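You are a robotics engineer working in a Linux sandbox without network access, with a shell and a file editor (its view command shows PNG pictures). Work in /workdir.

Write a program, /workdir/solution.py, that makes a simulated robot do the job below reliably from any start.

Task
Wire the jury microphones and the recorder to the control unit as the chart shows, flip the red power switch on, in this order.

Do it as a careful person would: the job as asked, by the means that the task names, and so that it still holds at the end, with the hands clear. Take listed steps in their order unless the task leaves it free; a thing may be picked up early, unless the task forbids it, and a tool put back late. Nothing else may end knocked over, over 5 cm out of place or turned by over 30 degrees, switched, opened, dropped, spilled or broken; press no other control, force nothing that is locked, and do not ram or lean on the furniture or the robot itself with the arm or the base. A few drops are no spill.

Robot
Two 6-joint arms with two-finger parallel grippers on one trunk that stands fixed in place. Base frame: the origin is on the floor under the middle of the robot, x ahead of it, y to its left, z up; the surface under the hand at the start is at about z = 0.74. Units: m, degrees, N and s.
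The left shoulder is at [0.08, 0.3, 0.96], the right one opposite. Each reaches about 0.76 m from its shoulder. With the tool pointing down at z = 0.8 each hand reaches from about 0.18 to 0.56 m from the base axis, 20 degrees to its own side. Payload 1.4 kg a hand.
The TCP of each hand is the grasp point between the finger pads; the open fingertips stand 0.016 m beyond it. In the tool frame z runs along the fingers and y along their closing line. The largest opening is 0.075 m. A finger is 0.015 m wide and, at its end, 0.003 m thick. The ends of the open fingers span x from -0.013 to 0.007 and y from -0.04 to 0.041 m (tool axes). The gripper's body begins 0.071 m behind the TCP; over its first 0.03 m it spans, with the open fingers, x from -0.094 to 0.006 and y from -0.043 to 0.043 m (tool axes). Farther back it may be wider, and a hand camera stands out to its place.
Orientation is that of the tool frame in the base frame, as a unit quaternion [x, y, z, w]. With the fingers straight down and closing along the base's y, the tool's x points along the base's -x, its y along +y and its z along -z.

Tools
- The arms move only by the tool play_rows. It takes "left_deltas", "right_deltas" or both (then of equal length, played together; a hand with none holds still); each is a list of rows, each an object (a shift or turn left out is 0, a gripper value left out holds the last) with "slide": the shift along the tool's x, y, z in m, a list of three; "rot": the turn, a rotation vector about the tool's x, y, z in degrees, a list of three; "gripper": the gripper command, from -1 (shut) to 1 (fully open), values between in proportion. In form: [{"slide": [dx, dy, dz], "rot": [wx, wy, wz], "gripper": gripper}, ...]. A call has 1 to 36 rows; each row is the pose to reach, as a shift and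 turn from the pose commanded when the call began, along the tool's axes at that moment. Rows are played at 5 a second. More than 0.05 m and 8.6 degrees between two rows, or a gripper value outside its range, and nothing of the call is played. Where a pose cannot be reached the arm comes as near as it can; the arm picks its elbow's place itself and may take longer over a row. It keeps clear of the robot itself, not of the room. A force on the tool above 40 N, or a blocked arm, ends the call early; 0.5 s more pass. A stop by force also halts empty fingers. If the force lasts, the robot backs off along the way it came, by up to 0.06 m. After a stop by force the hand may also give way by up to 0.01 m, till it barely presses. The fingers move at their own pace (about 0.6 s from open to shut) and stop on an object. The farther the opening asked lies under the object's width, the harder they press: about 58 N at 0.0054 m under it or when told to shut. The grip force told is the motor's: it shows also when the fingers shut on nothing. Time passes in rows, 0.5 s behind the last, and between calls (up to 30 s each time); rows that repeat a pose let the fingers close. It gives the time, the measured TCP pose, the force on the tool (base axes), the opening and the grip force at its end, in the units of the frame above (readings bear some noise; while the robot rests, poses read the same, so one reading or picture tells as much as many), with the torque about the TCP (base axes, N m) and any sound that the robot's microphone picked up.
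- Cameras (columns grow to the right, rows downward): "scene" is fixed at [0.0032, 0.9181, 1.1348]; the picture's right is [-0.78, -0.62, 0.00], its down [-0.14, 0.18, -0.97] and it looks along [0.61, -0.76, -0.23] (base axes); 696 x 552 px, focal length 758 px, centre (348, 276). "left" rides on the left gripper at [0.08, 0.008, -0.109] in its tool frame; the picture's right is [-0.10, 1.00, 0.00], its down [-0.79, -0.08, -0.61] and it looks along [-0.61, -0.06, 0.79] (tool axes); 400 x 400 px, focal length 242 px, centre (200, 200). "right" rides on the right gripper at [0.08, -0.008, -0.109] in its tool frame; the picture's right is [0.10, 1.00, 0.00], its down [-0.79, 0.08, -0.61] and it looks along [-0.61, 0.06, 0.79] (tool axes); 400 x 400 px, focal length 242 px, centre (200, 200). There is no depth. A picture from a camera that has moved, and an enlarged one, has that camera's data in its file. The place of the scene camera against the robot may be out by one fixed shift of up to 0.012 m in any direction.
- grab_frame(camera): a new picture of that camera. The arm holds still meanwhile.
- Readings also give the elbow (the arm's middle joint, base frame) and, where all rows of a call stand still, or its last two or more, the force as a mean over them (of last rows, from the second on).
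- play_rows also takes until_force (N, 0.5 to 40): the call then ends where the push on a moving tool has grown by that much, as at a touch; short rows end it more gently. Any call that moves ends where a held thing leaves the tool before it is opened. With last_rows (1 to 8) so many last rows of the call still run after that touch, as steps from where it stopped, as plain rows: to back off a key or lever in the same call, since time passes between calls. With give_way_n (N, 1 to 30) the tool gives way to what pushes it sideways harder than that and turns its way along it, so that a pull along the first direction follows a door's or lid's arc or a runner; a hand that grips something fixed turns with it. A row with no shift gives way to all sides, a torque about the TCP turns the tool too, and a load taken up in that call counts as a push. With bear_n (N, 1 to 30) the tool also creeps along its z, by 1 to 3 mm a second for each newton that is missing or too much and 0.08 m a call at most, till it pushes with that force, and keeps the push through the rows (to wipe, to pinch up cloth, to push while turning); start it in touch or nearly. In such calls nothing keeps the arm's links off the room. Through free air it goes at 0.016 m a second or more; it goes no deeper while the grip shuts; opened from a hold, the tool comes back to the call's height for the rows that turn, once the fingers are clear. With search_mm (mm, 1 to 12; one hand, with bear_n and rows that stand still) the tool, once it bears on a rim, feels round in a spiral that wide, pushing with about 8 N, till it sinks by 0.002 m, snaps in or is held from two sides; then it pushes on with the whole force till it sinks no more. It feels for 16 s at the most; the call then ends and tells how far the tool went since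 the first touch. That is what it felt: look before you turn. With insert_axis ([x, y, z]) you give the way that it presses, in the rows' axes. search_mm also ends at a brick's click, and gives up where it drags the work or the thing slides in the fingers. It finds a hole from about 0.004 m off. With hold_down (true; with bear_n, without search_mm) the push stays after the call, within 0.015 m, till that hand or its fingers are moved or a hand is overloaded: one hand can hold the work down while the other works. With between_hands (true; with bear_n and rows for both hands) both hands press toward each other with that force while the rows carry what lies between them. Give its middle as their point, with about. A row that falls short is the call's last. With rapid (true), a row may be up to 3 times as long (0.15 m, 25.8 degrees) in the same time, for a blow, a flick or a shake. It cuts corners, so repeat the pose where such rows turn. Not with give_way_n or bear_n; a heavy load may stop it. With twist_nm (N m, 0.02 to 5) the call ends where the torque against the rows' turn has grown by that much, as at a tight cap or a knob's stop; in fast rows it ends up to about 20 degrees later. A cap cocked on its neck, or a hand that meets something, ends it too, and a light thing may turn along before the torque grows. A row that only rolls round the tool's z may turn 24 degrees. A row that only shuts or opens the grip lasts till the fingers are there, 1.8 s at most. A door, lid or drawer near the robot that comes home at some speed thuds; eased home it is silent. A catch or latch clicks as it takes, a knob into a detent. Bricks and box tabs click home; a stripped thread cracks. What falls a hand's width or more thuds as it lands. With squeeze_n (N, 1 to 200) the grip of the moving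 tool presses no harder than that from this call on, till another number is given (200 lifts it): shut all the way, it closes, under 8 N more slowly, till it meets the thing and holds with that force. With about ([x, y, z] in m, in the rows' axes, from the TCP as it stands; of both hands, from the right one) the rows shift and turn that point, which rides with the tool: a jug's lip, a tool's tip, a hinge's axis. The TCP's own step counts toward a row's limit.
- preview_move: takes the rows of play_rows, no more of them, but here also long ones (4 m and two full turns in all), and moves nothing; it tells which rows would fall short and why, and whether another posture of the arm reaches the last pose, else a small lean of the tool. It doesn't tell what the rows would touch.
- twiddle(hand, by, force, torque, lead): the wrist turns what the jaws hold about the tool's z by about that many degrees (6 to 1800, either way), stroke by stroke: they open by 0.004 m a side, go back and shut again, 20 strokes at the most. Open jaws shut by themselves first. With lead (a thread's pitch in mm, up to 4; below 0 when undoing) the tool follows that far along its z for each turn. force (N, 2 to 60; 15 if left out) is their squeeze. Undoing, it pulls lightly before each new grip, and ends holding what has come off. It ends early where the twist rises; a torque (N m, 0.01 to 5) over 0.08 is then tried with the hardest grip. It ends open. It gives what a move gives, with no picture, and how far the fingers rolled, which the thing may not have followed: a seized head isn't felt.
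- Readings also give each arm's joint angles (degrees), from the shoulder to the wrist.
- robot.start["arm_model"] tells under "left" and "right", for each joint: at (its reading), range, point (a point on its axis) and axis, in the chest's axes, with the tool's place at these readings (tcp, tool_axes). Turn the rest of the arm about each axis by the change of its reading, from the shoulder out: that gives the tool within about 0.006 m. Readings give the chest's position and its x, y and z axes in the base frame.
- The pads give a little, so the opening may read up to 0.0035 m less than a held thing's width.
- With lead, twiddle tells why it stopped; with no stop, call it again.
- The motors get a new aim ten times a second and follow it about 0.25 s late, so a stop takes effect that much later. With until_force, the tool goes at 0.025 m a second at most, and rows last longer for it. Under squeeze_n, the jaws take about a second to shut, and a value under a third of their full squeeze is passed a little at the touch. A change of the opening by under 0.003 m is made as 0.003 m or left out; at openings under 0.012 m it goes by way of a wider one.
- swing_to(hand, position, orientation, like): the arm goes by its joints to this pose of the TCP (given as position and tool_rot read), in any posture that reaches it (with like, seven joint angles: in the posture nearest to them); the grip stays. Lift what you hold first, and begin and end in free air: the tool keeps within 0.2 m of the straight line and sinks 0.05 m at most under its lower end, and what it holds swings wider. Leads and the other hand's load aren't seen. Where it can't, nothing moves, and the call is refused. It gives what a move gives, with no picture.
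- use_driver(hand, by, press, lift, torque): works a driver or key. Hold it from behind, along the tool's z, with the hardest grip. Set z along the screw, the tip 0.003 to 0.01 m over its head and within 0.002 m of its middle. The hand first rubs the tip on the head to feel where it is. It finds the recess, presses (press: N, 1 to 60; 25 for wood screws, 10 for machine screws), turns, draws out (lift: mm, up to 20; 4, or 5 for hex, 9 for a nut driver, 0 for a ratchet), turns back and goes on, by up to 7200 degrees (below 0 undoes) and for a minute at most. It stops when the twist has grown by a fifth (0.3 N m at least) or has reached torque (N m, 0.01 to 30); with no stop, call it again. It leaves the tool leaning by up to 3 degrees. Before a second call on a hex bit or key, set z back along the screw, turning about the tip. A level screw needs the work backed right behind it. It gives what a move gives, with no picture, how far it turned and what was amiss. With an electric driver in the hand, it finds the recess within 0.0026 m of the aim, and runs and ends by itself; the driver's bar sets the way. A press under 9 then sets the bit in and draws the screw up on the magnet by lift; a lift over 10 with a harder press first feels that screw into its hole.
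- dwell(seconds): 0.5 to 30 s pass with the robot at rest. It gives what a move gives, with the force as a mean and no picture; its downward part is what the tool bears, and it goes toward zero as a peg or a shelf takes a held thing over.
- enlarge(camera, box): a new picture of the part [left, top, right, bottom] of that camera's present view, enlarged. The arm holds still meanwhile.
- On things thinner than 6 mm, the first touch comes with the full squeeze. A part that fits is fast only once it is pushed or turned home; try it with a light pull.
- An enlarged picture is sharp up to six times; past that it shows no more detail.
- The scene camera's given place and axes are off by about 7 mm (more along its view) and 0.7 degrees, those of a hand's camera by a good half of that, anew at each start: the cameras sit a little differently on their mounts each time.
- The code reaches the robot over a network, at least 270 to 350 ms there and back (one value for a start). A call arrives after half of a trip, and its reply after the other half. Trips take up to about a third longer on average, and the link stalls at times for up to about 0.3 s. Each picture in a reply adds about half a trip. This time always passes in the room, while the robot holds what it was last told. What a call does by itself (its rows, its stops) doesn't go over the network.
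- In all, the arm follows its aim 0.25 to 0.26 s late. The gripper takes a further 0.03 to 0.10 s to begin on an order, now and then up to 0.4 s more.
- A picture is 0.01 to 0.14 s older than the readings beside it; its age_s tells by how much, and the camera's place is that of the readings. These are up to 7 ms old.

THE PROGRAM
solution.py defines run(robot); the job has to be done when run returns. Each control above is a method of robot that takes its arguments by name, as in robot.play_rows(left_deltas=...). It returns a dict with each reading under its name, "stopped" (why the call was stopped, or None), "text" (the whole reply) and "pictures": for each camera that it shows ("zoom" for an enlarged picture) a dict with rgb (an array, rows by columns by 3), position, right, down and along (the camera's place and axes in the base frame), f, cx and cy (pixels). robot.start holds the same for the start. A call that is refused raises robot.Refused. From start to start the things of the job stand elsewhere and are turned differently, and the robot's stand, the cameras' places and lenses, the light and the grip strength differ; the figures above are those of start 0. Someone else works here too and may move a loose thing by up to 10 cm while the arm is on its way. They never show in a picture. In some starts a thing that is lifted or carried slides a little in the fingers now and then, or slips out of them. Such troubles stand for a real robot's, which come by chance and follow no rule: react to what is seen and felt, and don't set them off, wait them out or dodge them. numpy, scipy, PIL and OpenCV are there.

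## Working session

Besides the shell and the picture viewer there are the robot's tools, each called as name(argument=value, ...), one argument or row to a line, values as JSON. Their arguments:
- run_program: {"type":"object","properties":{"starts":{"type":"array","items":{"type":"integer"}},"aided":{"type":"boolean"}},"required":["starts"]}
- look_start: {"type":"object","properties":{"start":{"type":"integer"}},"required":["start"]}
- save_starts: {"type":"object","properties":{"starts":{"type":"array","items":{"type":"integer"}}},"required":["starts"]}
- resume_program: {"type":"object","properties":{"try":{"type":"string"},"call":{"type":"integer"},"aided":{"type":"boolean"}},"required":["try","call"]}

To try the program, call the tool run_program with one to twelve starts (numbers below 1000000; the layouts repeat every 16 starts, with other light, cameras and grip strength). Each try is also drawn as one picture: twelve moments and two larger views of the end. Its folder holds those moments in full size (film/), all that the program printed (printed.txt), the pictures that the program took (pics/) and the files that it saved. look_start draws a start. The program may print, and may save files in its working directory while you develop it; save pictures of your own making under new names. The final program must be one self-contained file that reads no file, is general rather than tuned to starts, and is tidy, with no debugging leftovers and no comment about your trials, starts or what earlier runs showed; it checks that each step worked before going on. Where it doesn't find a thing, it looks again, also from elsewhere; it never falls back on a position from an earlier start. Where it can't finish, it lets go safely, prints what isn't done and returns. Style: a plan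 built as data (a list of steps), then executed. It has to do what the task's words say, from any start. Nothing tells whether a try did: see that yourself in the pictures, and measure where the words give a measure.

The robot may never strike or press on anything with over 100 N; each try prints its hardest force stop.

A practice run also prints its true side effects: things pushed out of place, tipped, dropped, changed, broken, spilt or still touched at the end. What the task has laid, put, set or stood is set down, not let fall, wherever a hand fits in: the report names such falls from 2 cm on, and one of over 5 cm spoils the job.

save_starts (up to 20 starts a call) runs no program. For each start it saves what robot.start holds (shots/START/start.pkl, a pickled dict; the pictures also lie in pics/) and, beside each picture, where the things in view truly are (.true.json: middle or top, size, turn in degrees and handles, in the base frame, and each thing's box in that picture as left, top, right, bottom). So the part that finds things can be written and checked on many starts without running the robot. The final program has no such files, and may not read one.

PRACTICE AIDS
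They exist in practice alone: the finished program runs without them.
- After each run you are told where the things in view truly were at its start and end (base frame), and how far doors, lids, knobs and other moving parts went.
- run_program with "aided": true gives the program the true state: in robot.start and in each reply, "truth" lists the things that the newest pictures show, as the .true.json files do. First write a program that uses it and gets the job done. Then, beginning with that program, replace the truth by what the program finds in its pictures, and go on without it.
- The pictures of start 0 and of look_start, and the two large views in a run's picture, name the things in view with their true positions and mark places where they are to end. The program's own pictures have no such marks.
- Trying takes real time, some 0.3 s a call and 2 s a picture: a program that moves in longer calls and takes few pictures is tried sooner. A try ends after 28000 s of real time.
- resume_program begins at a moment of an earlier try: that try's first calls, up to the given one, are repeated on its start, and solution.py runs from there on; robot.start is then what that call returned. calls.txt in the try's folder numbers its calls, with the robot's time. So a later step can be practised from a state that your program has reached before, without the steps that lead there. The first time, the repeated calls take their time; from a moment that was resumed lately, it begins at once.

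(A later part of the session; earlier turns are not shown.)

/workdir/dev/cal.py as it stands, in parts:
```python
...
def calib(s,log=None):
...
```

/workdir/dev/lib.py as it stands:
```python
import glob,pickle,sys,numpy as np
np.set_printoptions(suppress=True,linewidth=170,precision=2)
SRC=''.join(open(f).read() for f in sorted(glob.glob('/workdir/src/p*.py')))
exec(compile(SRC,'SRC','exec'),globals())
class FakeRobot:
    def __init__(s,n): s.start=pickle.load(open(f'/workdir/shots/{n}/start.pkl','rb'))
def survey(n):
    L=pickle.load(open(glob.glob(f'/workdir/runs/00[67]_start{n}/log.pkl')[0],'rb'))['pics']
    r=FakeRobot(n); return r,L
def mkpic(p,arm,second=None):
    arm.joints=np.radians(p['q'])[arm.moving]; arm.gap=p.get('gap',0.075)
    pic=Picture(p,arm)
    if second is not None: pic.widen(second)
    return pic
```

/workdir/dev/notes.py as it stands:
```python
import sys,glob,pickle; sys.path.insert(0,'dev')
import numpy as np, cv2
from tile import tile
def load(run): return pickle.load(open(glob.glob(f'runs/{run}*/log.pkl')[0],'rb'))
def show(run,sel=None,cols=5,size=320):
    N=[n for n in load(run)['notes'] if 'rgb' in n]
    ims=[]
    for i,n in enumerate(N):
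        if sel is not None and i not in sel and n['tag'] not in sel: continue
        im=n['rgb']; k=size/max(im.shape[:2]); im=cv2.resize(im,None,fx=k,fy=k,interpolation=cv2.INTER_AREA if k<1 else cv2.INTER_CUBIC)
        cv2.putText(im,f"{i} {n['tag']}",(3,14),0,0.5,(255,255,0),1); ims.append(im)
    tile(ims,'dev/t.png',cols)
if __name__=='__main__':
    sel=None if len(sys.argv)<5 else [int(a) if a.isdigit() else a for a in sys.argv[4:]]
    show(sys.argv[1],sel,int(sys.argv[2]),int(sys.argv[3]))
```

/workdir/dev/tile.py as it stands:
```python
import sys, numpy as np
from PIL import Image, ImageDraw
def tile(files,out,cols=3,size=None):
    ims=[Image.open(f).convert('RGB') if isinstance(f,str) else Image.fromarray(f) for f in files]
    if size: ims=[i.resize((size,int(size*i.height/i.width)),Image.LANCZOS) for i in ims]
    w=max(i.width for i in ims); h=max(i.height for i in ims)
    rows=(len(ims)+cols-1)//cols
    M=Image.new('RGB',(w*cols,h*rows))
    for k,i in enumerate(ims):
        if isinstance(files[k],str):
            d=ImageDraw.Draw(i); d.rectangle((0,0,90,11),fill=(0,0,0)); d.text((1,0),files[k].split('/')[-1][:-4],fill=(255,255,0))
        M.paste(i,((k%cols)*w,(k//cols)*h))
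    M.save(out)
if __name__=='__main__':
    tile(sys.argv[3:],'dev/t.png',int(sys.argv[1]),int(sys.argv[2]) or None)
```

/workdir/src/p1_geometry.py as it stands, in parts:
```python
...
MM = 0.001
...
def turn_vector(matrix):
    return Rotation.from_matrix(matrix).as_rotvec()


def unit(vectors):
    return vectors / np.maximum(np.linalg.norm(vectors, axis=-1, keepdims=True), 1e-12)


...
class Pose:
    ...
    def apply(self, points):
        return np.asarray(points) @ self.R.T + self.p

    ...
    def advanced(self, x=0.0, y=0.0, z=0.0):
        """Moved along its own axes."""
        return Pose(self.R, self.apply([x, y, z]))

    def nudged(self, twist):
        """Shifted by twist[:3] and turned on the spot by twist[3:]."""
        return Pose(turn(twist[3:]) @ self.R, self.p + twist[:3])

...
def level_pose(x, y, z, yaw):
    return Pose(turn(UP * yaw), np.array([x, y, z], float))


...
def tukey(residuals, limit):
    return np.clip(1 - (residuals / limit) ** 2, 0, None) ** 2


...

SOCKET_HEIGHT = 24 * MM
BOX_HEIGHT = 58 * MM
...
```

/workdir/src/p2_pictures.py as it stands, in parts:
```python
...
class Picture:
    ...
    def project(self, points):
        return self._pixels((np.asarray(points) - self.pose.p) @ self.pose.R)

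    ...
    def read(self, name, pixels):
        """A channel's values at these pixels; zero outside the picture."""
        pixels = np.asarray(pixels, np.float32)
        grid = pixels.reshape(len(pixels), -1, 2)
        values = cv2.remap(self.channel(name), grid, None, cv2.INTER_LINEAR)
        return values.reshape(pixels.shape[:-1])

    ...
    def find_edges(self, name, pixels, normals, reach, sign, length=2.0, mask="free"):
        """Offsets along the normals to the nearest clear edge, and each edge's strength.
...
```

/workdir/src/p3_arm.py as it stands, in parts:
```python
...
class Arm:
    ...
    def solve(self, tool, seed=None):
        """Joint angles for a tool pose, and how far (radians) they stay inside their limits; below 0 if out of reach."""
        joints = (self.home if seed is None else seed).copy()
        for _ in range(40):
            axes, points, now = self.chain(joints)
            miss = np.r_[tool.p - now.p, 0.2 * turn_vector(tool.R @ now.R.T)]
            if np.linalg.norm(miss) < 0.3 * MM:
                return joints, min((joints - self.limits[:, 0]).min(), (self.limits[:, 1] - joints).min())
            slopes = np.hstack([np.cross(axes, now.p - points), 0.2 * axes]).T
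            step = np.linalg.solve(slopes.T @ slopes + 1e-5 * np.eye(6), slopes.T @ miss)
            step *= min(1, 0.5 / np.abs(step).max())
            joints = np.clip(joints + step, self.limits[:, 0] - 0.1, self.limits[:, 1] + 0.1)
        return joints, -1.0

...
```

View /workdir/dev/t.png

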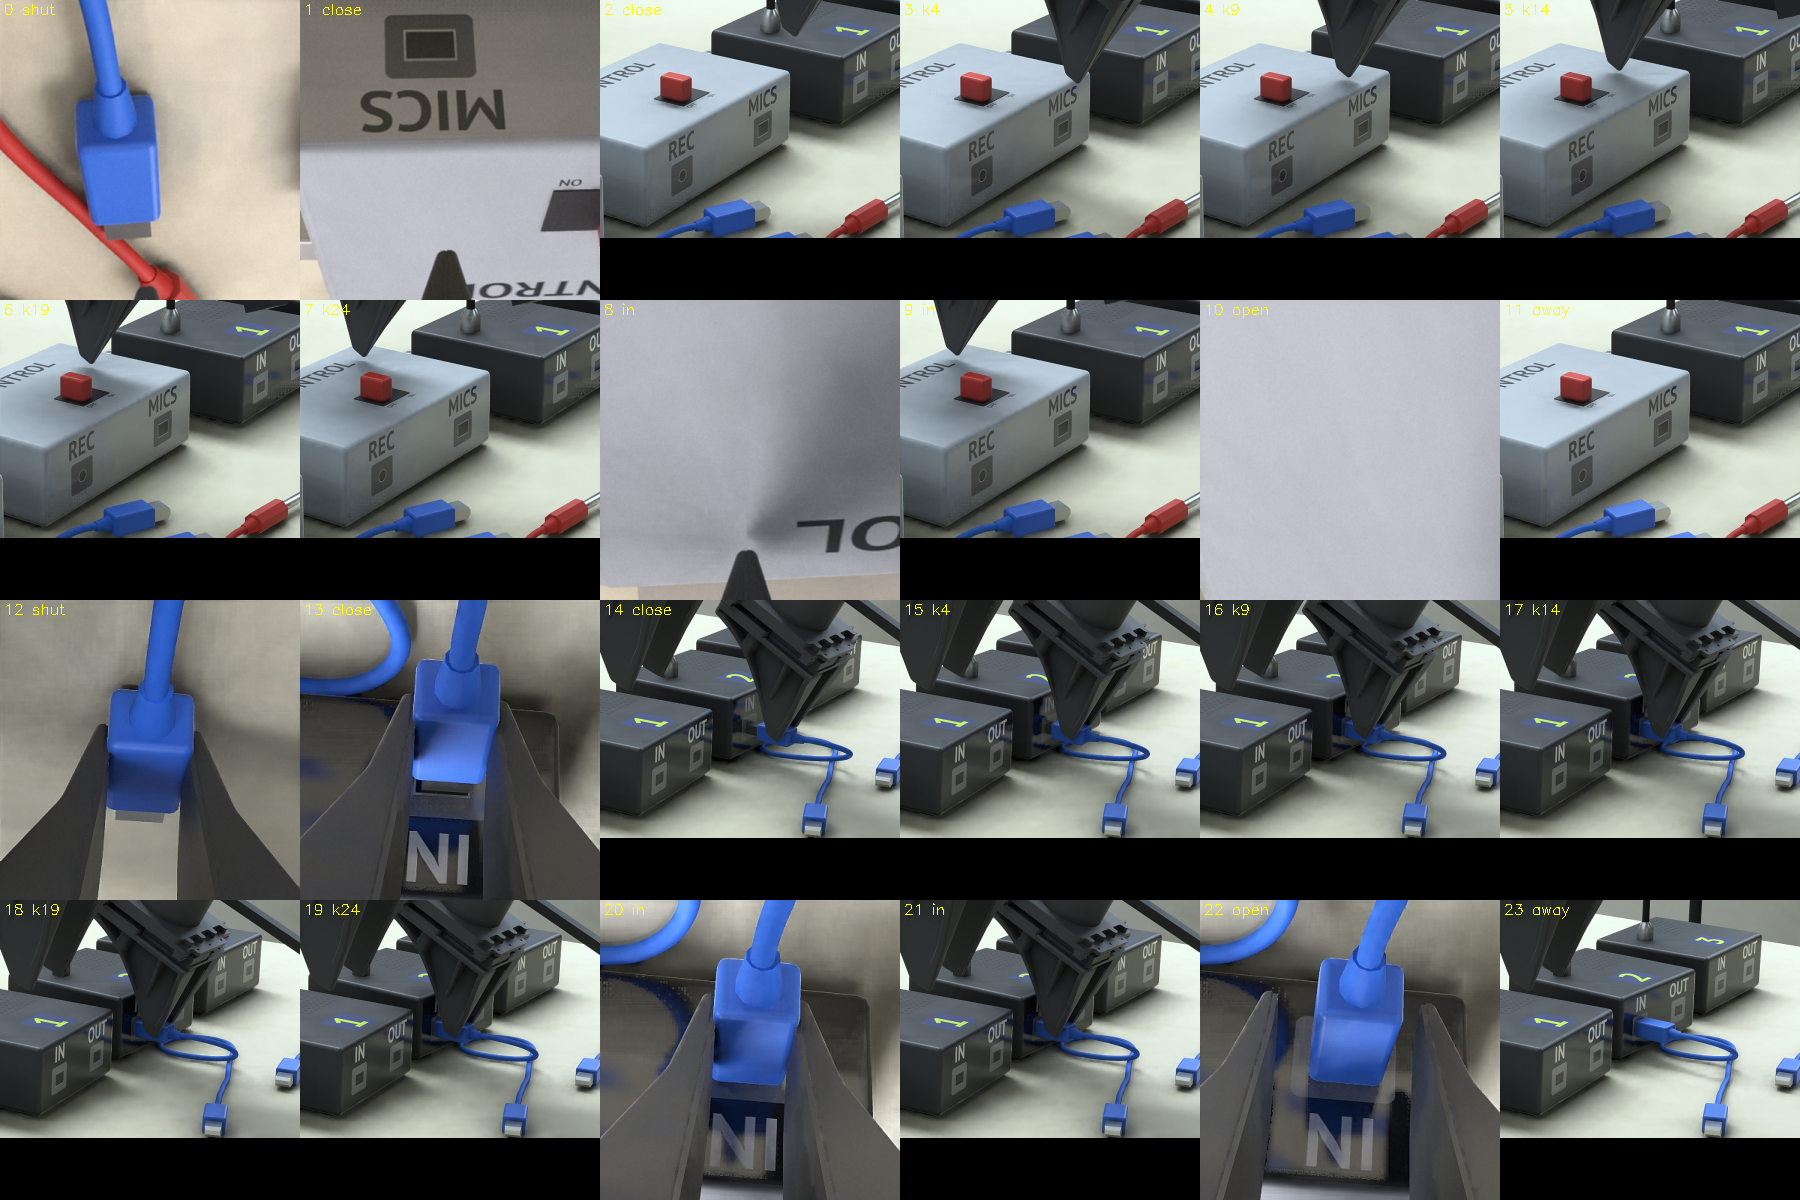

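```bash
cd /workdir; export OMP_NUM_THREADS=1 OPENBLAS_NUM_THREADS=1
python - <<'E'
import sys; sys.path.insert(0,'dev')
from notes import *
D=load('009')
np.set_printoptions(suppress=True,linewidth=200,precision=2)
for i,(name,kw,out) in enumerate(D['log']):
    if name!='play_rows' or not 23<i<30: continue
    side='left' if 'left_deltas' in kw else 'right'; rows=kw[side+'_deltas']
    print(i+1,side[0],len(rows),np.array(rows[-1]['slide'])*1000,np.array(rows[-1]['rot']),'t',out['time'],np.array(out[side+'_position'])*1000,np.array(out[side+'_joint angles'])[[0,1,3,4,5,6]],out[side+'_force'],[l for l in out['text'].split('\n') if not l.startswith(('left_','right_','chest','time'))])
print(D['start']['arm_model']['left']['range'])
for n in D['notes']:
    if n.get('truth'):
        T=n['truth']; T=T['things'] if isinstance(T,dict) else T
        print(n['tag'],[(t['name'][:9],t['centre'],t.get('yaw'),t.get('tilt')) for t in T if ('middle' in t['name'] or (t['name']=='blue plug' and t['centre'][2]>0.75))])
E
python dev/stiff.py 009 v | tail -42
```

```text
25 l 20 [-30.68 -62.46 160.34] [ 47.29  -8.18 101.36] t 40.6 [451.  286.7 824.2] [  -4.3   37.7   90.8   61.6   62.4 -117.5] [-5.8, -1.3, 0.4] ['left hand out of reach, approached as far as the arm can: row 17 (row 17: joint 6 at its end (1 is at the shoulder); short by 0.004 m and 3.0 degrees)', "left joints allow a turn about the tool's z of: [0.0, -240.0]"]
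26 l 5 [12.18 -1.19 21.72] [0. 0. 0.] t 42.5 [450.8 286.6 799.6] [  -4.3   40.3   92.5   57.4   62.4 -117.5] [-0.5, 0.5, 1.7] ["left joints allow a turn about the tool's z of: [0.0, -240.0]"]
27 l 4 [0. 0. 0.] [0. 0. 0.] t 44.4 [451.  286.6 799.3] [  -4.3   40.4   92.4   57.5   62.4 -117.8] [-2.7, -1.3, 1.5] ["left joints allow a turn about the tool's z of: [0.0, -240.0]"]
29 l 24 [-121.81   88.77    4.02] [ -58.71    0.63 -103.75] t 50.6 [493.1 154.9 858. ] [ 21.6  28.6  99.6  23.2 105.3  26.7] [-3.4, 1.7, 0.4] ["left joints allow a turn about the tool's z of: [150.0, -90.0]"]
30 l 4 [-13.71  -0.54   8.43] [-0.03 -0.02  0.02] t 52.3 [511.1 156.9 859.5] [ 20.6  31.4  95.1  24.3 105.2  26. ] [-2.8, 0.9, -0.4] ["left joints allow a turn about the tool's z of: [150.0, -90.0]"]
[[-148.0, 173.0], [-88.0, 118.0], [0.0, 0.0], [2.0, 175.0], [-88.0, 88.0], [2.0, 178.0], [-118.0, 118.0]]
close []
k4 []
k9 []
k14 []
k19 []
k24 []
in []
away []
close [('blue plug', [0.509, -0.108, 0.767], -92.0, 91), ('middle ju', [0.645, -0.147, 0.863], -92.0, 1)]
k4 [('blue plug', [0.514, -0.109, 0.767], -92.0, 90), ('middle ju', [0.645, -0.147, 0.863], -93.0, 1)]
k9 [('blue plug', [0.521, -0.109, 0.767], -92.0, 90), ('middle ju', [0.646, -0.147, 0.863], -93.0, 1)]
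k14 [('blue plug', [0.523, -0.109, 0.767], -92.0, 89), ('middle ju', [0.647, -0.147, 0.864], -93.0, 0)]
k19 [('blue plug', [0.53, -0.109, 0.766], -92.0, 90), ('middle ju', [0.653, -0.149, 0.863], -94.0, 0)]
k24 [('blue plug', [0.53, -0.109, 0.766], -92.0, 90), ('middle ju', [0.653, -0.149, 0.863], -94.0, 0)]
in [('blue plug', [0.529, -0.11, 0.766], -92.0, 90), ('middle ju', [0.652, -0.148, 0.863], -93.0, 0)]
away [('blue plug', [0.529, -0.109, 0.766], -94.0, 90)]
74 r [ 0.06 -0.31  0.86 -0.71 -0.12  0.03] [-0.41 -0.61 -0.95 -0.75  0.14 -0.12]
76 r [ 0.05  0.03 -0.11 -0.03  0.43  0.32] [-0.05 -0.08 -1.52 -1.11 -0.01  0.08]
77 r [ 0.02  0.12 -0.19  0.09  0.16 -0.34] [-0.24 -0.64 -1.91 -1.25  0.09  0.03]
80 r [ 0.01  0.08  0.02 -0.5   0.25 -0.27] [ 0.08  0.03 -1.87 -1.44 -0.11  0.14]
81 r [-0.01 -0.02  0.53 -1.72  0.35 -0.25] [ 0.05  0.49 -1.63 -1.4  -0.05  0.03]
82 r [-0.08  0.26 -0.01 -1.55  0.28 -0.03] [-0.49  1.59 -0.23 -0.61  0.02 -0.04]
83 r [-0.13  0.39 -0.33 -1.59  0.22 -0.06] [-0.38  1.39 -1.09 -1.24 -0.04  0.09]
84 r [-0.11  0.21  0.1  -2.53  0.27 -0.1 ] [-0.8   1.15 -1.52 -1.52  0.13  0.05]
86 r [-0.25  0.25  0.1  -3.45  0.21 -0.16] [-1.01  2.3  -1.39 -1.74  0.13  0.04]
87 r [-0.27  0.23  0.3  -4.61  0.46 -0.29] [-0.99  3.24 -0.38 -1.31  0.08  0.02]
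88 r [-0.3   0.36  0.04 -5.28  0.62 -0.39] [-1.85  3.8  -1.15 -2.02  0.32 -0.01]
89 r [-0.33  0.35  0.11 -6.2   0.87 -0.29] [-1.39  3.05 -1.48 -2.19  0.23  0.07]
90 r [-0.23  0.42 -0.07 -6.67  1.16 -0.04] [-1.21  2.9  -1.79 -2.35  0.12  0.08]
92 r [-0.34  0.21  0.22 -7.74  1.16 -0.1 ] [-1.03  3.28 -1.65 -2.36  0.1  -0.02]
93 r [-0.38  0.19  0.25 -8.79  1.31 -0.11] [-2.22  3.4  -2.51 -3.05  0.34 -0.01]
94 r [-0.46  0.21  0.03 -9.43  1.35 -0.25] [-1.64  3.93 -2.31 -3.17  0.17  0.1 ]
95 r [ -0.51   0.09   0.13 -10.36   1.44  -0.38] [-2.16  4.   -1.52 -2.5   0.36 -0.09]
96 r [ -0.56  -0.26   0.69 -11.95   1.44  -0.64] [-2.92  5.05 -0.84 -2.26  0.45 -0.22]
98 r [ -0.42  -0.54   0.81 -11.52   1.62  -0.83] [-1.89  4.36 -0.58 -1.86  0.41 -0.27]
99 r [ -0.51  -0.28  -0.29 -10.93   1.86  -1.17] [-1.98  2.78 -3.81 -3.99  0.36 -0.12]
100 r [ -0.56  -0.47  -0.17 -11.88   2.09  -1.42] [-2.87  1.49 -4.6  -4.23  0.7  -0.15]
101 r [ -0.56  -0.61  -0.05 -12.98   2.37  -1.54] [-2.69  2.31 -4.16 -4.13  0.48 -0.19]
102 r [ -0.5   -1.03   0.56 -14.55   2.93  -1.41] [-3.3   3.   -4.67 -4.72  0.64 -0.26]
104 r [ -0.51  -1.22   0.77 -15.76   3.4   -1.23] [-3.7   5.37 -0.64 -2.41  0.86 -0.38]
105 r [ -0.5   -1.41   0.82 -16.67   3.82  -1.02] [-3.52  6.27 -0.78 -2.8   0.8  -0.33]
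106 r [ -0.52  -1.6    0.82 -17.43   4.19  -0.82] [-3.35  6.23 -1.35 -3.29  0.81 -0.37]
107 r [ -0.62  -2.03   1.23 -18.57   4.4   -0.81] [-3.8   6.65 -1.07 -3.24  0.92 -0.37]
108 r [ -0.73  -2.33   1.4  -19.51   4.52  -0.8 ] [-3.95  5.54 -2.07 -3.6   1.02 -0.45]
left 40
 J1 k -9.5 b -0.03 res 0.23  d mean 0.50 sd 0.46 deg
 J2 k -0.1 b -0.27 res 0.58  d mean 1.85 sd 2.09 deg
 J3 k 1.4 b -1.07 res 1.04  d mean 5.13 sd 3.87 deg
 J4 k 0.7 b -0.65 res 0.78  d mean -7.11 sd 3.24 deg
 J5 k 1.8 b 0.06 res 0.07  d mean -1.26 sd 0.82 deg
 J6 k 1.2 b 0.07 res 0.07  d mean -2.30 sd 1.01 deg
right 35
 J1 k 283.3 b -0.11 res 0.54  d mean -0.27 sd 0.25 deg
 J2 k -99.7 b 1.89 res 1.78  d mean -0.28 sd 0.70 deg
 J3 k 38.0 b -1.61 res 1.32  d mean 0.32 sd 0.56 deg
 J4 k 10.3 b -0.70 res 0.80  d mean -6.71 sd 6.31 deg
 J5 k 11.9 b 0.03 res 0.12  d mean 1.22 sd 1.41 deg
 J6 k 13.5 b 0.02 res 0.11  d mean -0.41 sd 0.51 deg
```

```bash
cd /workdir; export OMP_NUM_THREADS=1 OPENBLAS_NUM_THREADS=1
sed -i 's/        tau=-J@/        d=qc-qr\n        tau=-J@/' dev/stiff.py; sed -i 's/if np.linalg.norm(miss) < 0.3 \* MM/if np.linalg.norm(miss) < 0.05 * MM/' src/p3_arm.py;  python dev/stiff.py 009 v | tail -36 | cut -c1-100 | awk 'NR%2==0 || NR>28'
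python - <<'E'
import sys; sys.path.insert(0,'dev')
from notes import *
N=[n for n in load('009')['notes'] if 'rgb' in n]
tile([N[11]['rgb'],N[23]['rgb'],N[17]['rgb']],'dev/t.png',3,650)
E
```

```text
84 r [-0.11  0.24  0.09 -2.55  0.27 -0.1 ] [-0.8   1.15 -1.52 -1.52  0.13  0.05]
87 r [-0.27  0.34  0.25 -4.68  0.45 -0.3 ] [-0.99  3.24 -0.38 -1.31  0.08  0.02]
89 r [-0.32  0.56  0.01 -6.33  0.84 -0.32] [-1.39  3.05 -1.48 -2.19  0.23  0.07]
92 r [-0.33  0.56  0.07 -7.95  1.15 -0.15] [-1.03  3.28 -1.65 -2.36  0.1  -0.02]
94 r [-0.43  0.77 -0.23 -9.75  1.31 -0.32] [-1.64  3.93 -2.31 -3.17  0.17  0.1 ]
96 r [ -0.54   0.61   0.29 -12.45   1.34  -0.74] [-2.92  5.05 -0.84 -2.26  0.45 -0.22]
99 r [ -0.51   0.57  -0.71 -11.42   1.69  -1.32] [-1.98  2.78 -3.81 -3.99  0.36 -0.12]
101 r [ -0.57   0.6   -0.65 -13.69   2.11  -1.78] [-2.69  2.31 -4.16 -4.13  0.48 -0.19]
104 r [ -0.5    0.53  -0.14 -16.74   3.14  -1.67] [-3.7   5.37 -0.64 -2.41  0.86 -0.38]
106 r [ -0.5    0.67  -0.44 -18.62   3.97  -1.42] [-3.35  6.23 -1.35 -3.29  0.81 -0.37]
108 r [ -0.68   0.58  -0.29 -20.95   4.22  -1.49] [-3.95  5.54 -2.07 -3.6   1.02 -0.45]
 J1 k -9.7 b -0.03 res 0.23  d mean 0.50 sd 0.46 deg
 J3 k 1.8 b -1.07 res 1.04  d mean 4.08 sd 3.00 deg
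 J5 k 1.8 b 0.06 res 0.07  d mean -1.27 sd 0.83 deg
 J6 k 1.2 b 0.07 res 0.07  d mean -2.28 sd 1.00 deg
right 35
 J1 k 291.5 b -0.11 res 0.55  d mean -0.26 sd 0.24 deg
 J2 k 240.8 b 1.08 res 1.52  d mean 0.31 sd 0.36 deg
 J3 k 80.2 b -1.41 res 1.17  d mean 0.01 sd 0.51 deg
 J4 k 9.6 b -0.72 res 0.81  d mean -7.04 sd 6.72 deg
 J5 k 12.7 b 0.03 res 0.12  d mean 1.14 sd 1.31 deg
 J6 k 11.9 b 0.04 res 0.09  d mean -0.54 sd 0.66 deg
```

View /workdir/dev/t.png

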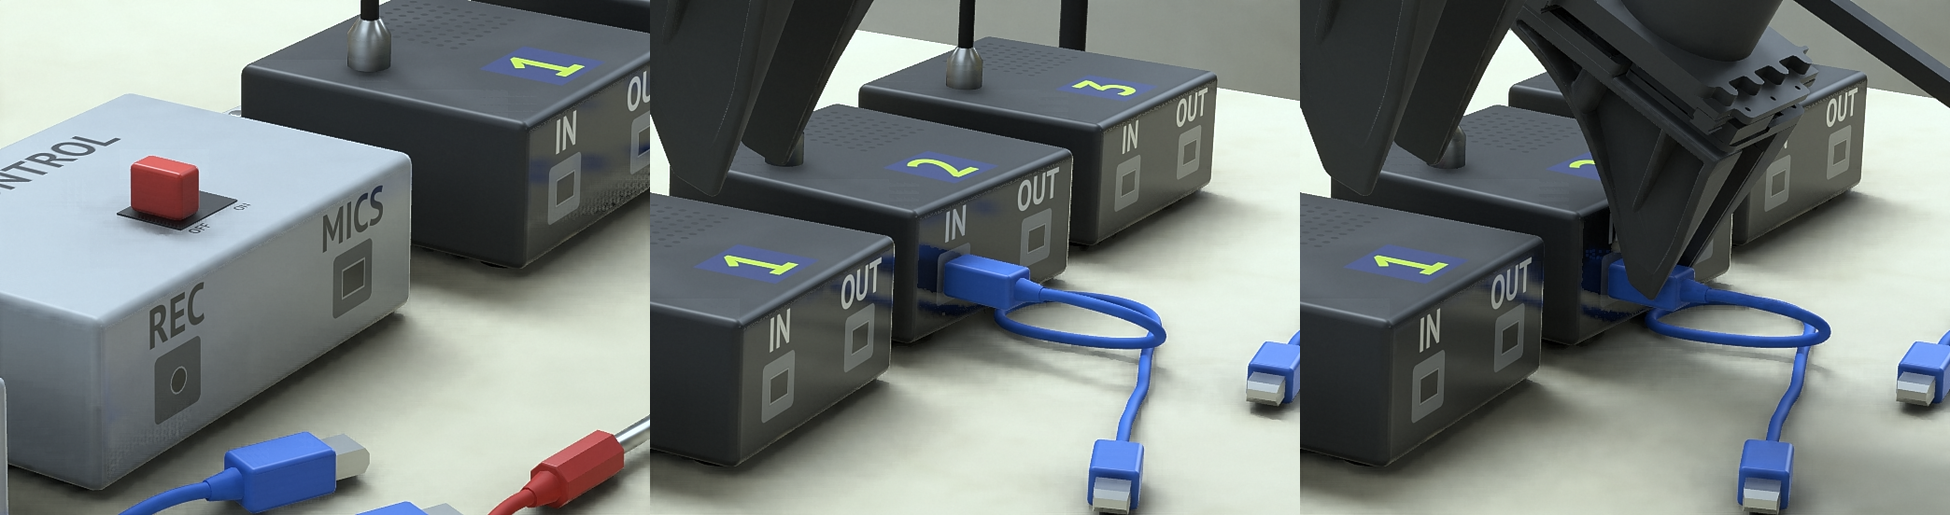

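```bash
cd /workdir; export OMP_NUM_THREADS=1 OPENBLAS_NUM_THREADS=1
cat > src/p5_plugs.py <<'E'


# --------------------------------------------------------------------- plugs

def ring(x, radius, count=16):
    angles = (np.arange(count) + 0.5) * 2 * np.pi / count
    return np.c_[np.full(count, x), radius * np.cos(angles), radius * np.sin(angles)]


class PlugKind:
    """A plug's shape as convex clouds. Its frame lies in the middle of the body's front, x toward the tip."""

    def __init__(self, colour, length, width, height, rounding, relief, tip):
        self.colour, self.length, self.width, self.height, self.tip = colour, length, width, height, tip
        if colour == "red":
            radius = (width / 2 - rounding) / np.cos(np.pi / 8)
            core = np.vstack([ring(-rounding, radius, 8), ring(rounding - length, radius, 8)])
        else:
            half = np.array([length, width, height]) / 2 - rounding
            core = np.array(list(itertools.product((-1, 1), repeat=3))) * half - [length / 2, 0, 0]
        ball = unit(np.array([way for way in itertools.product((-1, 0, 1), repeat=3) if any(way)], float))
        self.body = (core[:, None] + rounding * ball).reshape(-1, 3)
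        relief_length, thick, thin = relief
        self.tail = length + relief_length
        self.relief = np.vstack([ring(-length, thick), ring(-self.tail, thin)])
        self.stub = np.vstack([ring(-self.tail, thin), ring(-self.tail - 25 * MM, thin + 2 * MM)])
        self.middle = np.array([-length / 2, 0, 0])


PLUGS = {
    "blue": PlugKind("blue", 28 * MM, 17 * MM, 14 * MM, 1.5 * MM, np.array([12, 4.5, 3]) * MM, 13 * MM),
    "red": PlugKind("red", 30 * MM, 14 * MM, 14 * MM, 0.3 * MM, np.array([12, 4.5, 3]) * MM, 28 * MM),
}


def hull_of(picture, cloud):
    """The corners of a convex cloud's outline, as points and as pixels."""
    pixels = picture.project(cloud).astype(np.float32)
    order = cv2.convexHull(pixels, returnPoints=False)[:, 0]
    return cloud[order], pixels[order]


def plug_outline(picture, kind, pose):
    """Points along the plug's outline, their pixels and outward pixel normals."""
    hulls = [hull_of(picture, pose.apply(cloud)) for cloud in (kind.body, kind.relief, kind.stub)]
    margin = 0.8 * MM * picture.scale(pose.p)
    outline = []
    for hull, count in zip(hulls, (72, 24)):
        corners, pixels = hull
        sides = np.roll(pixels, -1, 0) - pixels
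        lengths = np.linalg.norm(sides, axis=1)
        ends = np.cumsum(lengths)
        for place in (np.arange(count) + 0.5) * ends[-1] / count:
            k = np.searchsorted(ends, place)
            share = 1 - (ends[k] - place) / lengths[k]
            pixel = pixels[k] + share * sides[k]
            if all(other is hull or cv2.pointPolygonTest(other[1], tuple(map(float, pixel)), True) < -margin
                   for other in hulls):
                point = corners[k] + share * (corners[(k + 1) % len(corners)] - corners[k])
                outline.append(np.r_[point, sides[k, 1] / lengths[k], -sides[k, 0] / lengths[k]])
    points, normals = np.hsplit(np.array(outline), [3])
    return points, picture.project(points), normals


def fit_plug(pictures, kind, prior, spread, start=None, reaches=(3, 3, 2, 1.5, 1, 0.7, 0.7)):
    """Fit a plug's outline, with a prior pose and its spread about the body's middle in the plug's axes.

    Gives the pose and the share of the visible outline that agrees with it.
    """
    pose = start or prior
    axes = np.kron(np.eye(2), prior.R)
    information = axes @ np.diag(np.asarray(spread) ** -2.0) @ axes.T
    for reach in reaches:
        middle = pose.apply(kind.middle)
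        total = information.copy()
        pull = information @ np.r_[prior.apply(kind.middle) - middle, turn_vector(prior.R @ pose.R.T)]
        agreed = []
        for picture in pictures:
            scale = picture.scale(middle)
            points, pixels, normals = plug_outline(picture, kind, pose)
            search = max(reach * MM * scale, 1.5)
            offset, strength = picture.find_edges(kind.colour, pixels, normals, search, -1, length=0.5 * MM * scale)
            sigma = 0.4 + 0.15 * MM * scale
            weight = np.clip(strength / 6 - 0.5, 0, 1) * tukey(offset, 1.1 * search) / sigma ** 2
            slopes = picture.slopes(points, normals)
            slopes = np.hstack([slopes, np.cross(points - middle, slopes)])
            total += slopes.T @ (weight[:, None] * slopes)
            pull += slopes.T @ (weight * offset)
            visible = picture.read("free", pixels + 3 * normals) > 0.99
            agreed += list(((weight > 0) & (np.abs(offset) < 2 * sigma))[visible])
        step = np.linalg.solve(total, pull)
        pose = Pose(pose.R, middle).nudged(step).advanced(*-kind.middle)
    return pose, np.sum(agreed) / max(len(agreed), 20)
E
cat > dev/dims.py <<'E'
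import sys; sys.path.insert(0,'dev')
from cal import *
import lib
from tile import tile
room,arms,_=calib(0)
L=pickle.load(open('runs/005_start0/log.pkl','rb')); L=L['pics'] if isinstance(L,dict) else L
for i,p in enumerate(L): print(i,p['side'][0],p['tag'],round(p['f']),np.round(np.array(p['position'])*1000),end=' | ')
E
python dev/dims.py
```

```text
0 r mic3 242 [ 346. -299.  850.] | 1 r mic3z 537 [ 346. -299.  850.] | 2 r mic3in 1380 [ 346. -299.  850.] | 3 r mic1 242 [337.  11. 848.] | 4 r mic1z 537 [337.  11. 848.] | 5 r mic1in 1380 [337.  11. 848.] | 6 r blue 242 [ 276. -192.  806.] | 7 r bluez 743 [ 276. -192.  806.] | 8 r blue 242 [ 380. -185.  929.] | 9 r bluez 743 [ 380. -185.  929.] | 10 r blue 242 [ 388. -241.  855.] | 11 r bluez 743 [ 388. -241.  855.] | 12 l rec 242 [324. 408. 849.] | 13 l recz 537 [323. 408. 849.] | 14 l recin 1380 [323. 408. 849.] | 15 l ctl 242 [331. 219. 850.] | 16 l ctlz 372 [331. 219. 850.] | 17 l ctlmics 1380 [331. 219. 850.] | 18 l ctlrec 1380 [331. 219. 850.] | 19 l sw 242 [448. 217. 976.] | 20 l swz 966 [449. 217. 977.] | 21 l red 242 [276. 208. 793.] | 22 l redz 604 [276. 208. 793.] | 23 l red 242 [374. 251. 921.] | 24 l redz 604 [374. 251. 921.] | 25 l red 242 [376. 304. 846.] | 26 l redz 604 [376. 304. 846.] | 
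```

```bash
cd /workdir; export OMP_NUM_THREADS=1 OPENBLAS_NUM_THREADS=1
cat > dev/dims.py <<'E'
import sys; sys.path.insert(0,'dev')
from cal import *
import lib
from tile import tile
from scipy.optimize import minimize
room,arms,_=calib(0)
L=pickle.load(open('runs/005_start0/log.pkl','rb')); L=L['pics'] if isinstance(L,dict) else L
def draw(pic,kind,pose,k=2,extra=True):
    im=cv2.resize(pic.rgb.clip(0,255).astype(np.uint8),None,fx=k,fy=k,interpolation=cv2.INTER_CUBIC)
    _,px,n=plug_outline(pic,kind,pose)
    for p,q in zip((px+0.5)*k-0.5,n): cv2.circle(im,tuple(np.round(p*16).astype(int)),20,(255,255,0),-1,cv2.LINE_AA,4)
    if extra:
        c=ring(kind.tip,3.175*MM) if kind.colour=='red' else np.array([[x,y,z] for x in (0,kind.tip) for y in (-.006,.006) for z in (-.00425,.00425)])
        if kind.colour=='red': c=np.vstack([c,ring(0,3.175*MM)])
        _,h=hull_of(pic,pose.apply(c)); cv2.polylines(im,[np.round(((h+0.5)*k-0.5)*16).astype(np.int32)],True,(0,255,0),1,cv2.LINE_AA,4)
    return im
if __name__=='__main__':
  ims=[]
  for col,idx,c,back in (('blue',(7,9,11),(0.362,-0.135,11),0.0135),('red',(22,24,26),(0.372,0.2015,177),0.007)):
    pics=[]
    for i in idx:
        p=L[i]; p.setdefault('gap',0.075); pics.append(mkpic(p,arms[p['side']]))
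    pose0=level_pose(c[0],c[1],0.747,np.radians(c[2]+90)).advanced(back)
    kind=PLUGS[col]; S=np.r_[[10*MM]*3,0.05,0.02,0.2]
    pose,q=fit_plug(pics[1:],kind,pose0,S,reaches=(5,5,4,3,2,1.5,1,1))
    pose,q=fit_plug(pics,kind,pose0,S,start=pose); print(col,'joint',pose.p*1000,np.degrees(turn_vector(pose0.R.T@pose.R)),q)
    S1=np.r_[[3*MM]*3,0.03,0.01,0.02]
    poses=[pose]*3
    def cost(v):
        global poses
        k=PlugKind(col,v[0]*MM,kind.width,kind.height,abs(v[1])*MM,v[2:5]*MM,kind.tip); tot=0
        for j,pic in enumerate(pics):
            ps,_=fit_plug([pic],k,pose,S1,start=poses[j],reaches=(1.5,1,1)); poses[j]=ps
            pts,px,n=plug_outline(pic,k,ps); sc=pic.scale(ps.p); o,s=pic.find_edges(col,px,n,1.2*MM*sc,-1,length=0.5*MM*sc)
            tot+=np.mean(np.where(s>3,np.minimum((o/sc/MM)**2,0.25),0.25))
        return tot
    v=np.array([kind.length/MM,1.5 if col=='blue' else .3,12,4.5,3.])
    for it in range(3):
        for j,st in enumerate((0.5,0.3,0.7,0.25,0.25)):
            c=[cost(v+np.eye(5)[j]*st*d) for d in (-2,-1,0,1,2)]; v[j]+=st*(np.argmin(c)-2)*(1 if it<2 else .7)
    print(v,np.sqrt(cost(v)/3),[p.p*1000 for p in poses])
    k=PlugKind(col,v[0]*MM,kind.width,kind.height,abs(v[1])*MM,v[2:5]*MM,kind.tip)
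    ims+=[draw(p,k,ps) for p,ps in zip(pics,poses)]
  tile(ims,'dev/t.png',3,620)
E
python dev/dims.py
```

```text
blue joint [ 357.44 -121.79  746.42] [-0.06 -1.06  1.54] 0.5957446808510638
[30.    1.8  11.3   4.75  3.  ] 0.19655727954473134 [array([ 359.69, -120.22,  745.16]), array([ 356.92, -120.55,  744.3 ]), array([ 357.75, -119.55,  745.26])]
red joint [367.6  193.84 746.28] [-2.77  1.14  0.26] 0.5952380952380952
[31.5   0.3  11.72  5.    3.  ] 0.09611510806577564 [array([373.79, 192.71, 744.29]), array([366.89, 189.64, 736.81]), array([367.67, 187.02, 741.09])]
```

View /workdir/dev/t.png

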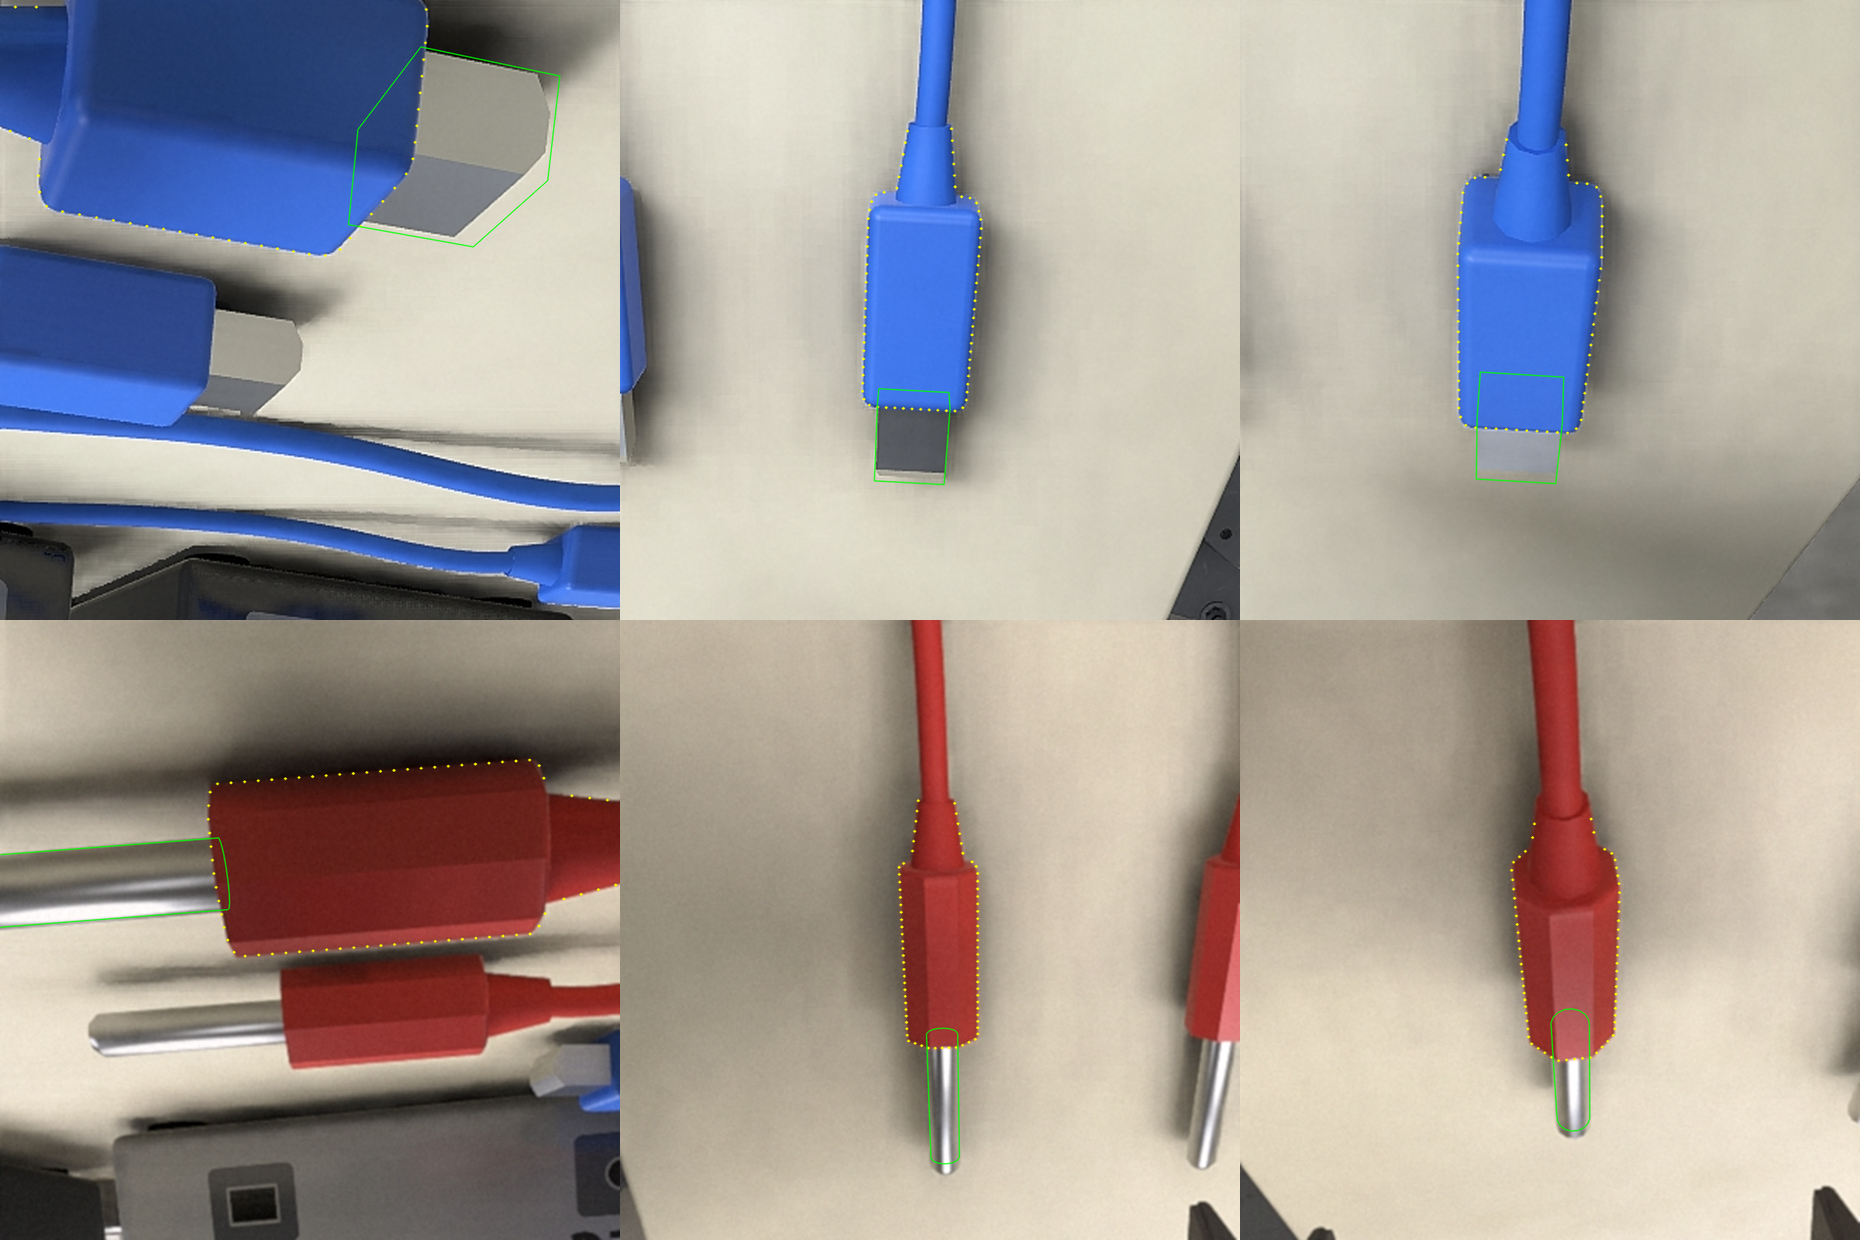

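```bash
cd /workdir; export OMP_NUM_THREADS=1 OPENBLAS_NUM_THREADS=1
python - <<'E'
s=open('src/p5_plugs.py').read()
s=s.replace('PlugKind("blue", 28 * MM, 17 * MM, 14 * MM, 1.5 * MM, np.array([12, 4.5, 3]) * MM, 13 * MM)','PlugKind("blue", 30 * MM, 17 * MM, 14 * MM, 1.8 * MM, np.array([11, 4.75, 3]) * MM, 12 * MM)')
s=s.replace('PlugKind("red", 30 * MM, 14 * MM, 14 * MM, 0.3 * MM, np.array([12, 4.5, 3]) * MM, 28 * MM)','PlugKind("red", 30 * MM, 13.5 * MM, 13.5 * MM, 0.3 * MM, np.array([11, 4.75, 3]) * MM, 29 * MM)')
open('src/p5_plugs.py','w').write(s)
s=open('src/p1_geometry.py').read()
s=s.replace('SOCKET_HEIGHT = 24 * MM','SOCKET_HEIGHT = 26 * MM')
open('src/p1_geometry.py','w').write(s)
E
cat > dev/maps.py <<'E'
import sys; sys.path.insert(0,'dev')
from cal import *
from tile import tile
def topdown(pics,z=0.745,res=1.0*MM):
    x,y=np.meshgrid(np.arange(0.62,0.2,-res),np.arange(0.58,-0.58,-res),indexing='ij'); P=np.stack([x,y,0*x+z],-1)
    out=np.zeros(x.shape+(3,),np.float32); best=np.zeros(x.shape)
    for p in pics:
        px=p.project(P).astype(np.float32); w=p.read('free',px)*p.scale(P)*np.clip(unit(p.pose.p-P)[...,2],0,1)
        im=cv2.remap(p.rgb,px,None,cv2.INTER_LINEAR); m=w>best; out[m]=im[m]; best=np.maximum(best,w)
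    return out.clip(0,255).astype(np.uint8)
if __name__=='__main__':
    ims=[]
    for s in map(int,sys.argv[1:]):
        room,arms,L=calib(s); pics=[]
        for side,A in arms.items():
            P=[p for p in L if p['side']==side]; pics.append(mkpic(P[1],A,P[2]))
        im=topdown(pics,res=1.25*MM); cv2.putText(im,str(s),(5,25),0,0.9,(255,255,0),2); ims.append(im)
    tile(ims,'dev/t.png',2)
E
python dev/maps.py 1 2 3 4 5 6 8 9 10 12
```

```text
(no output)
```

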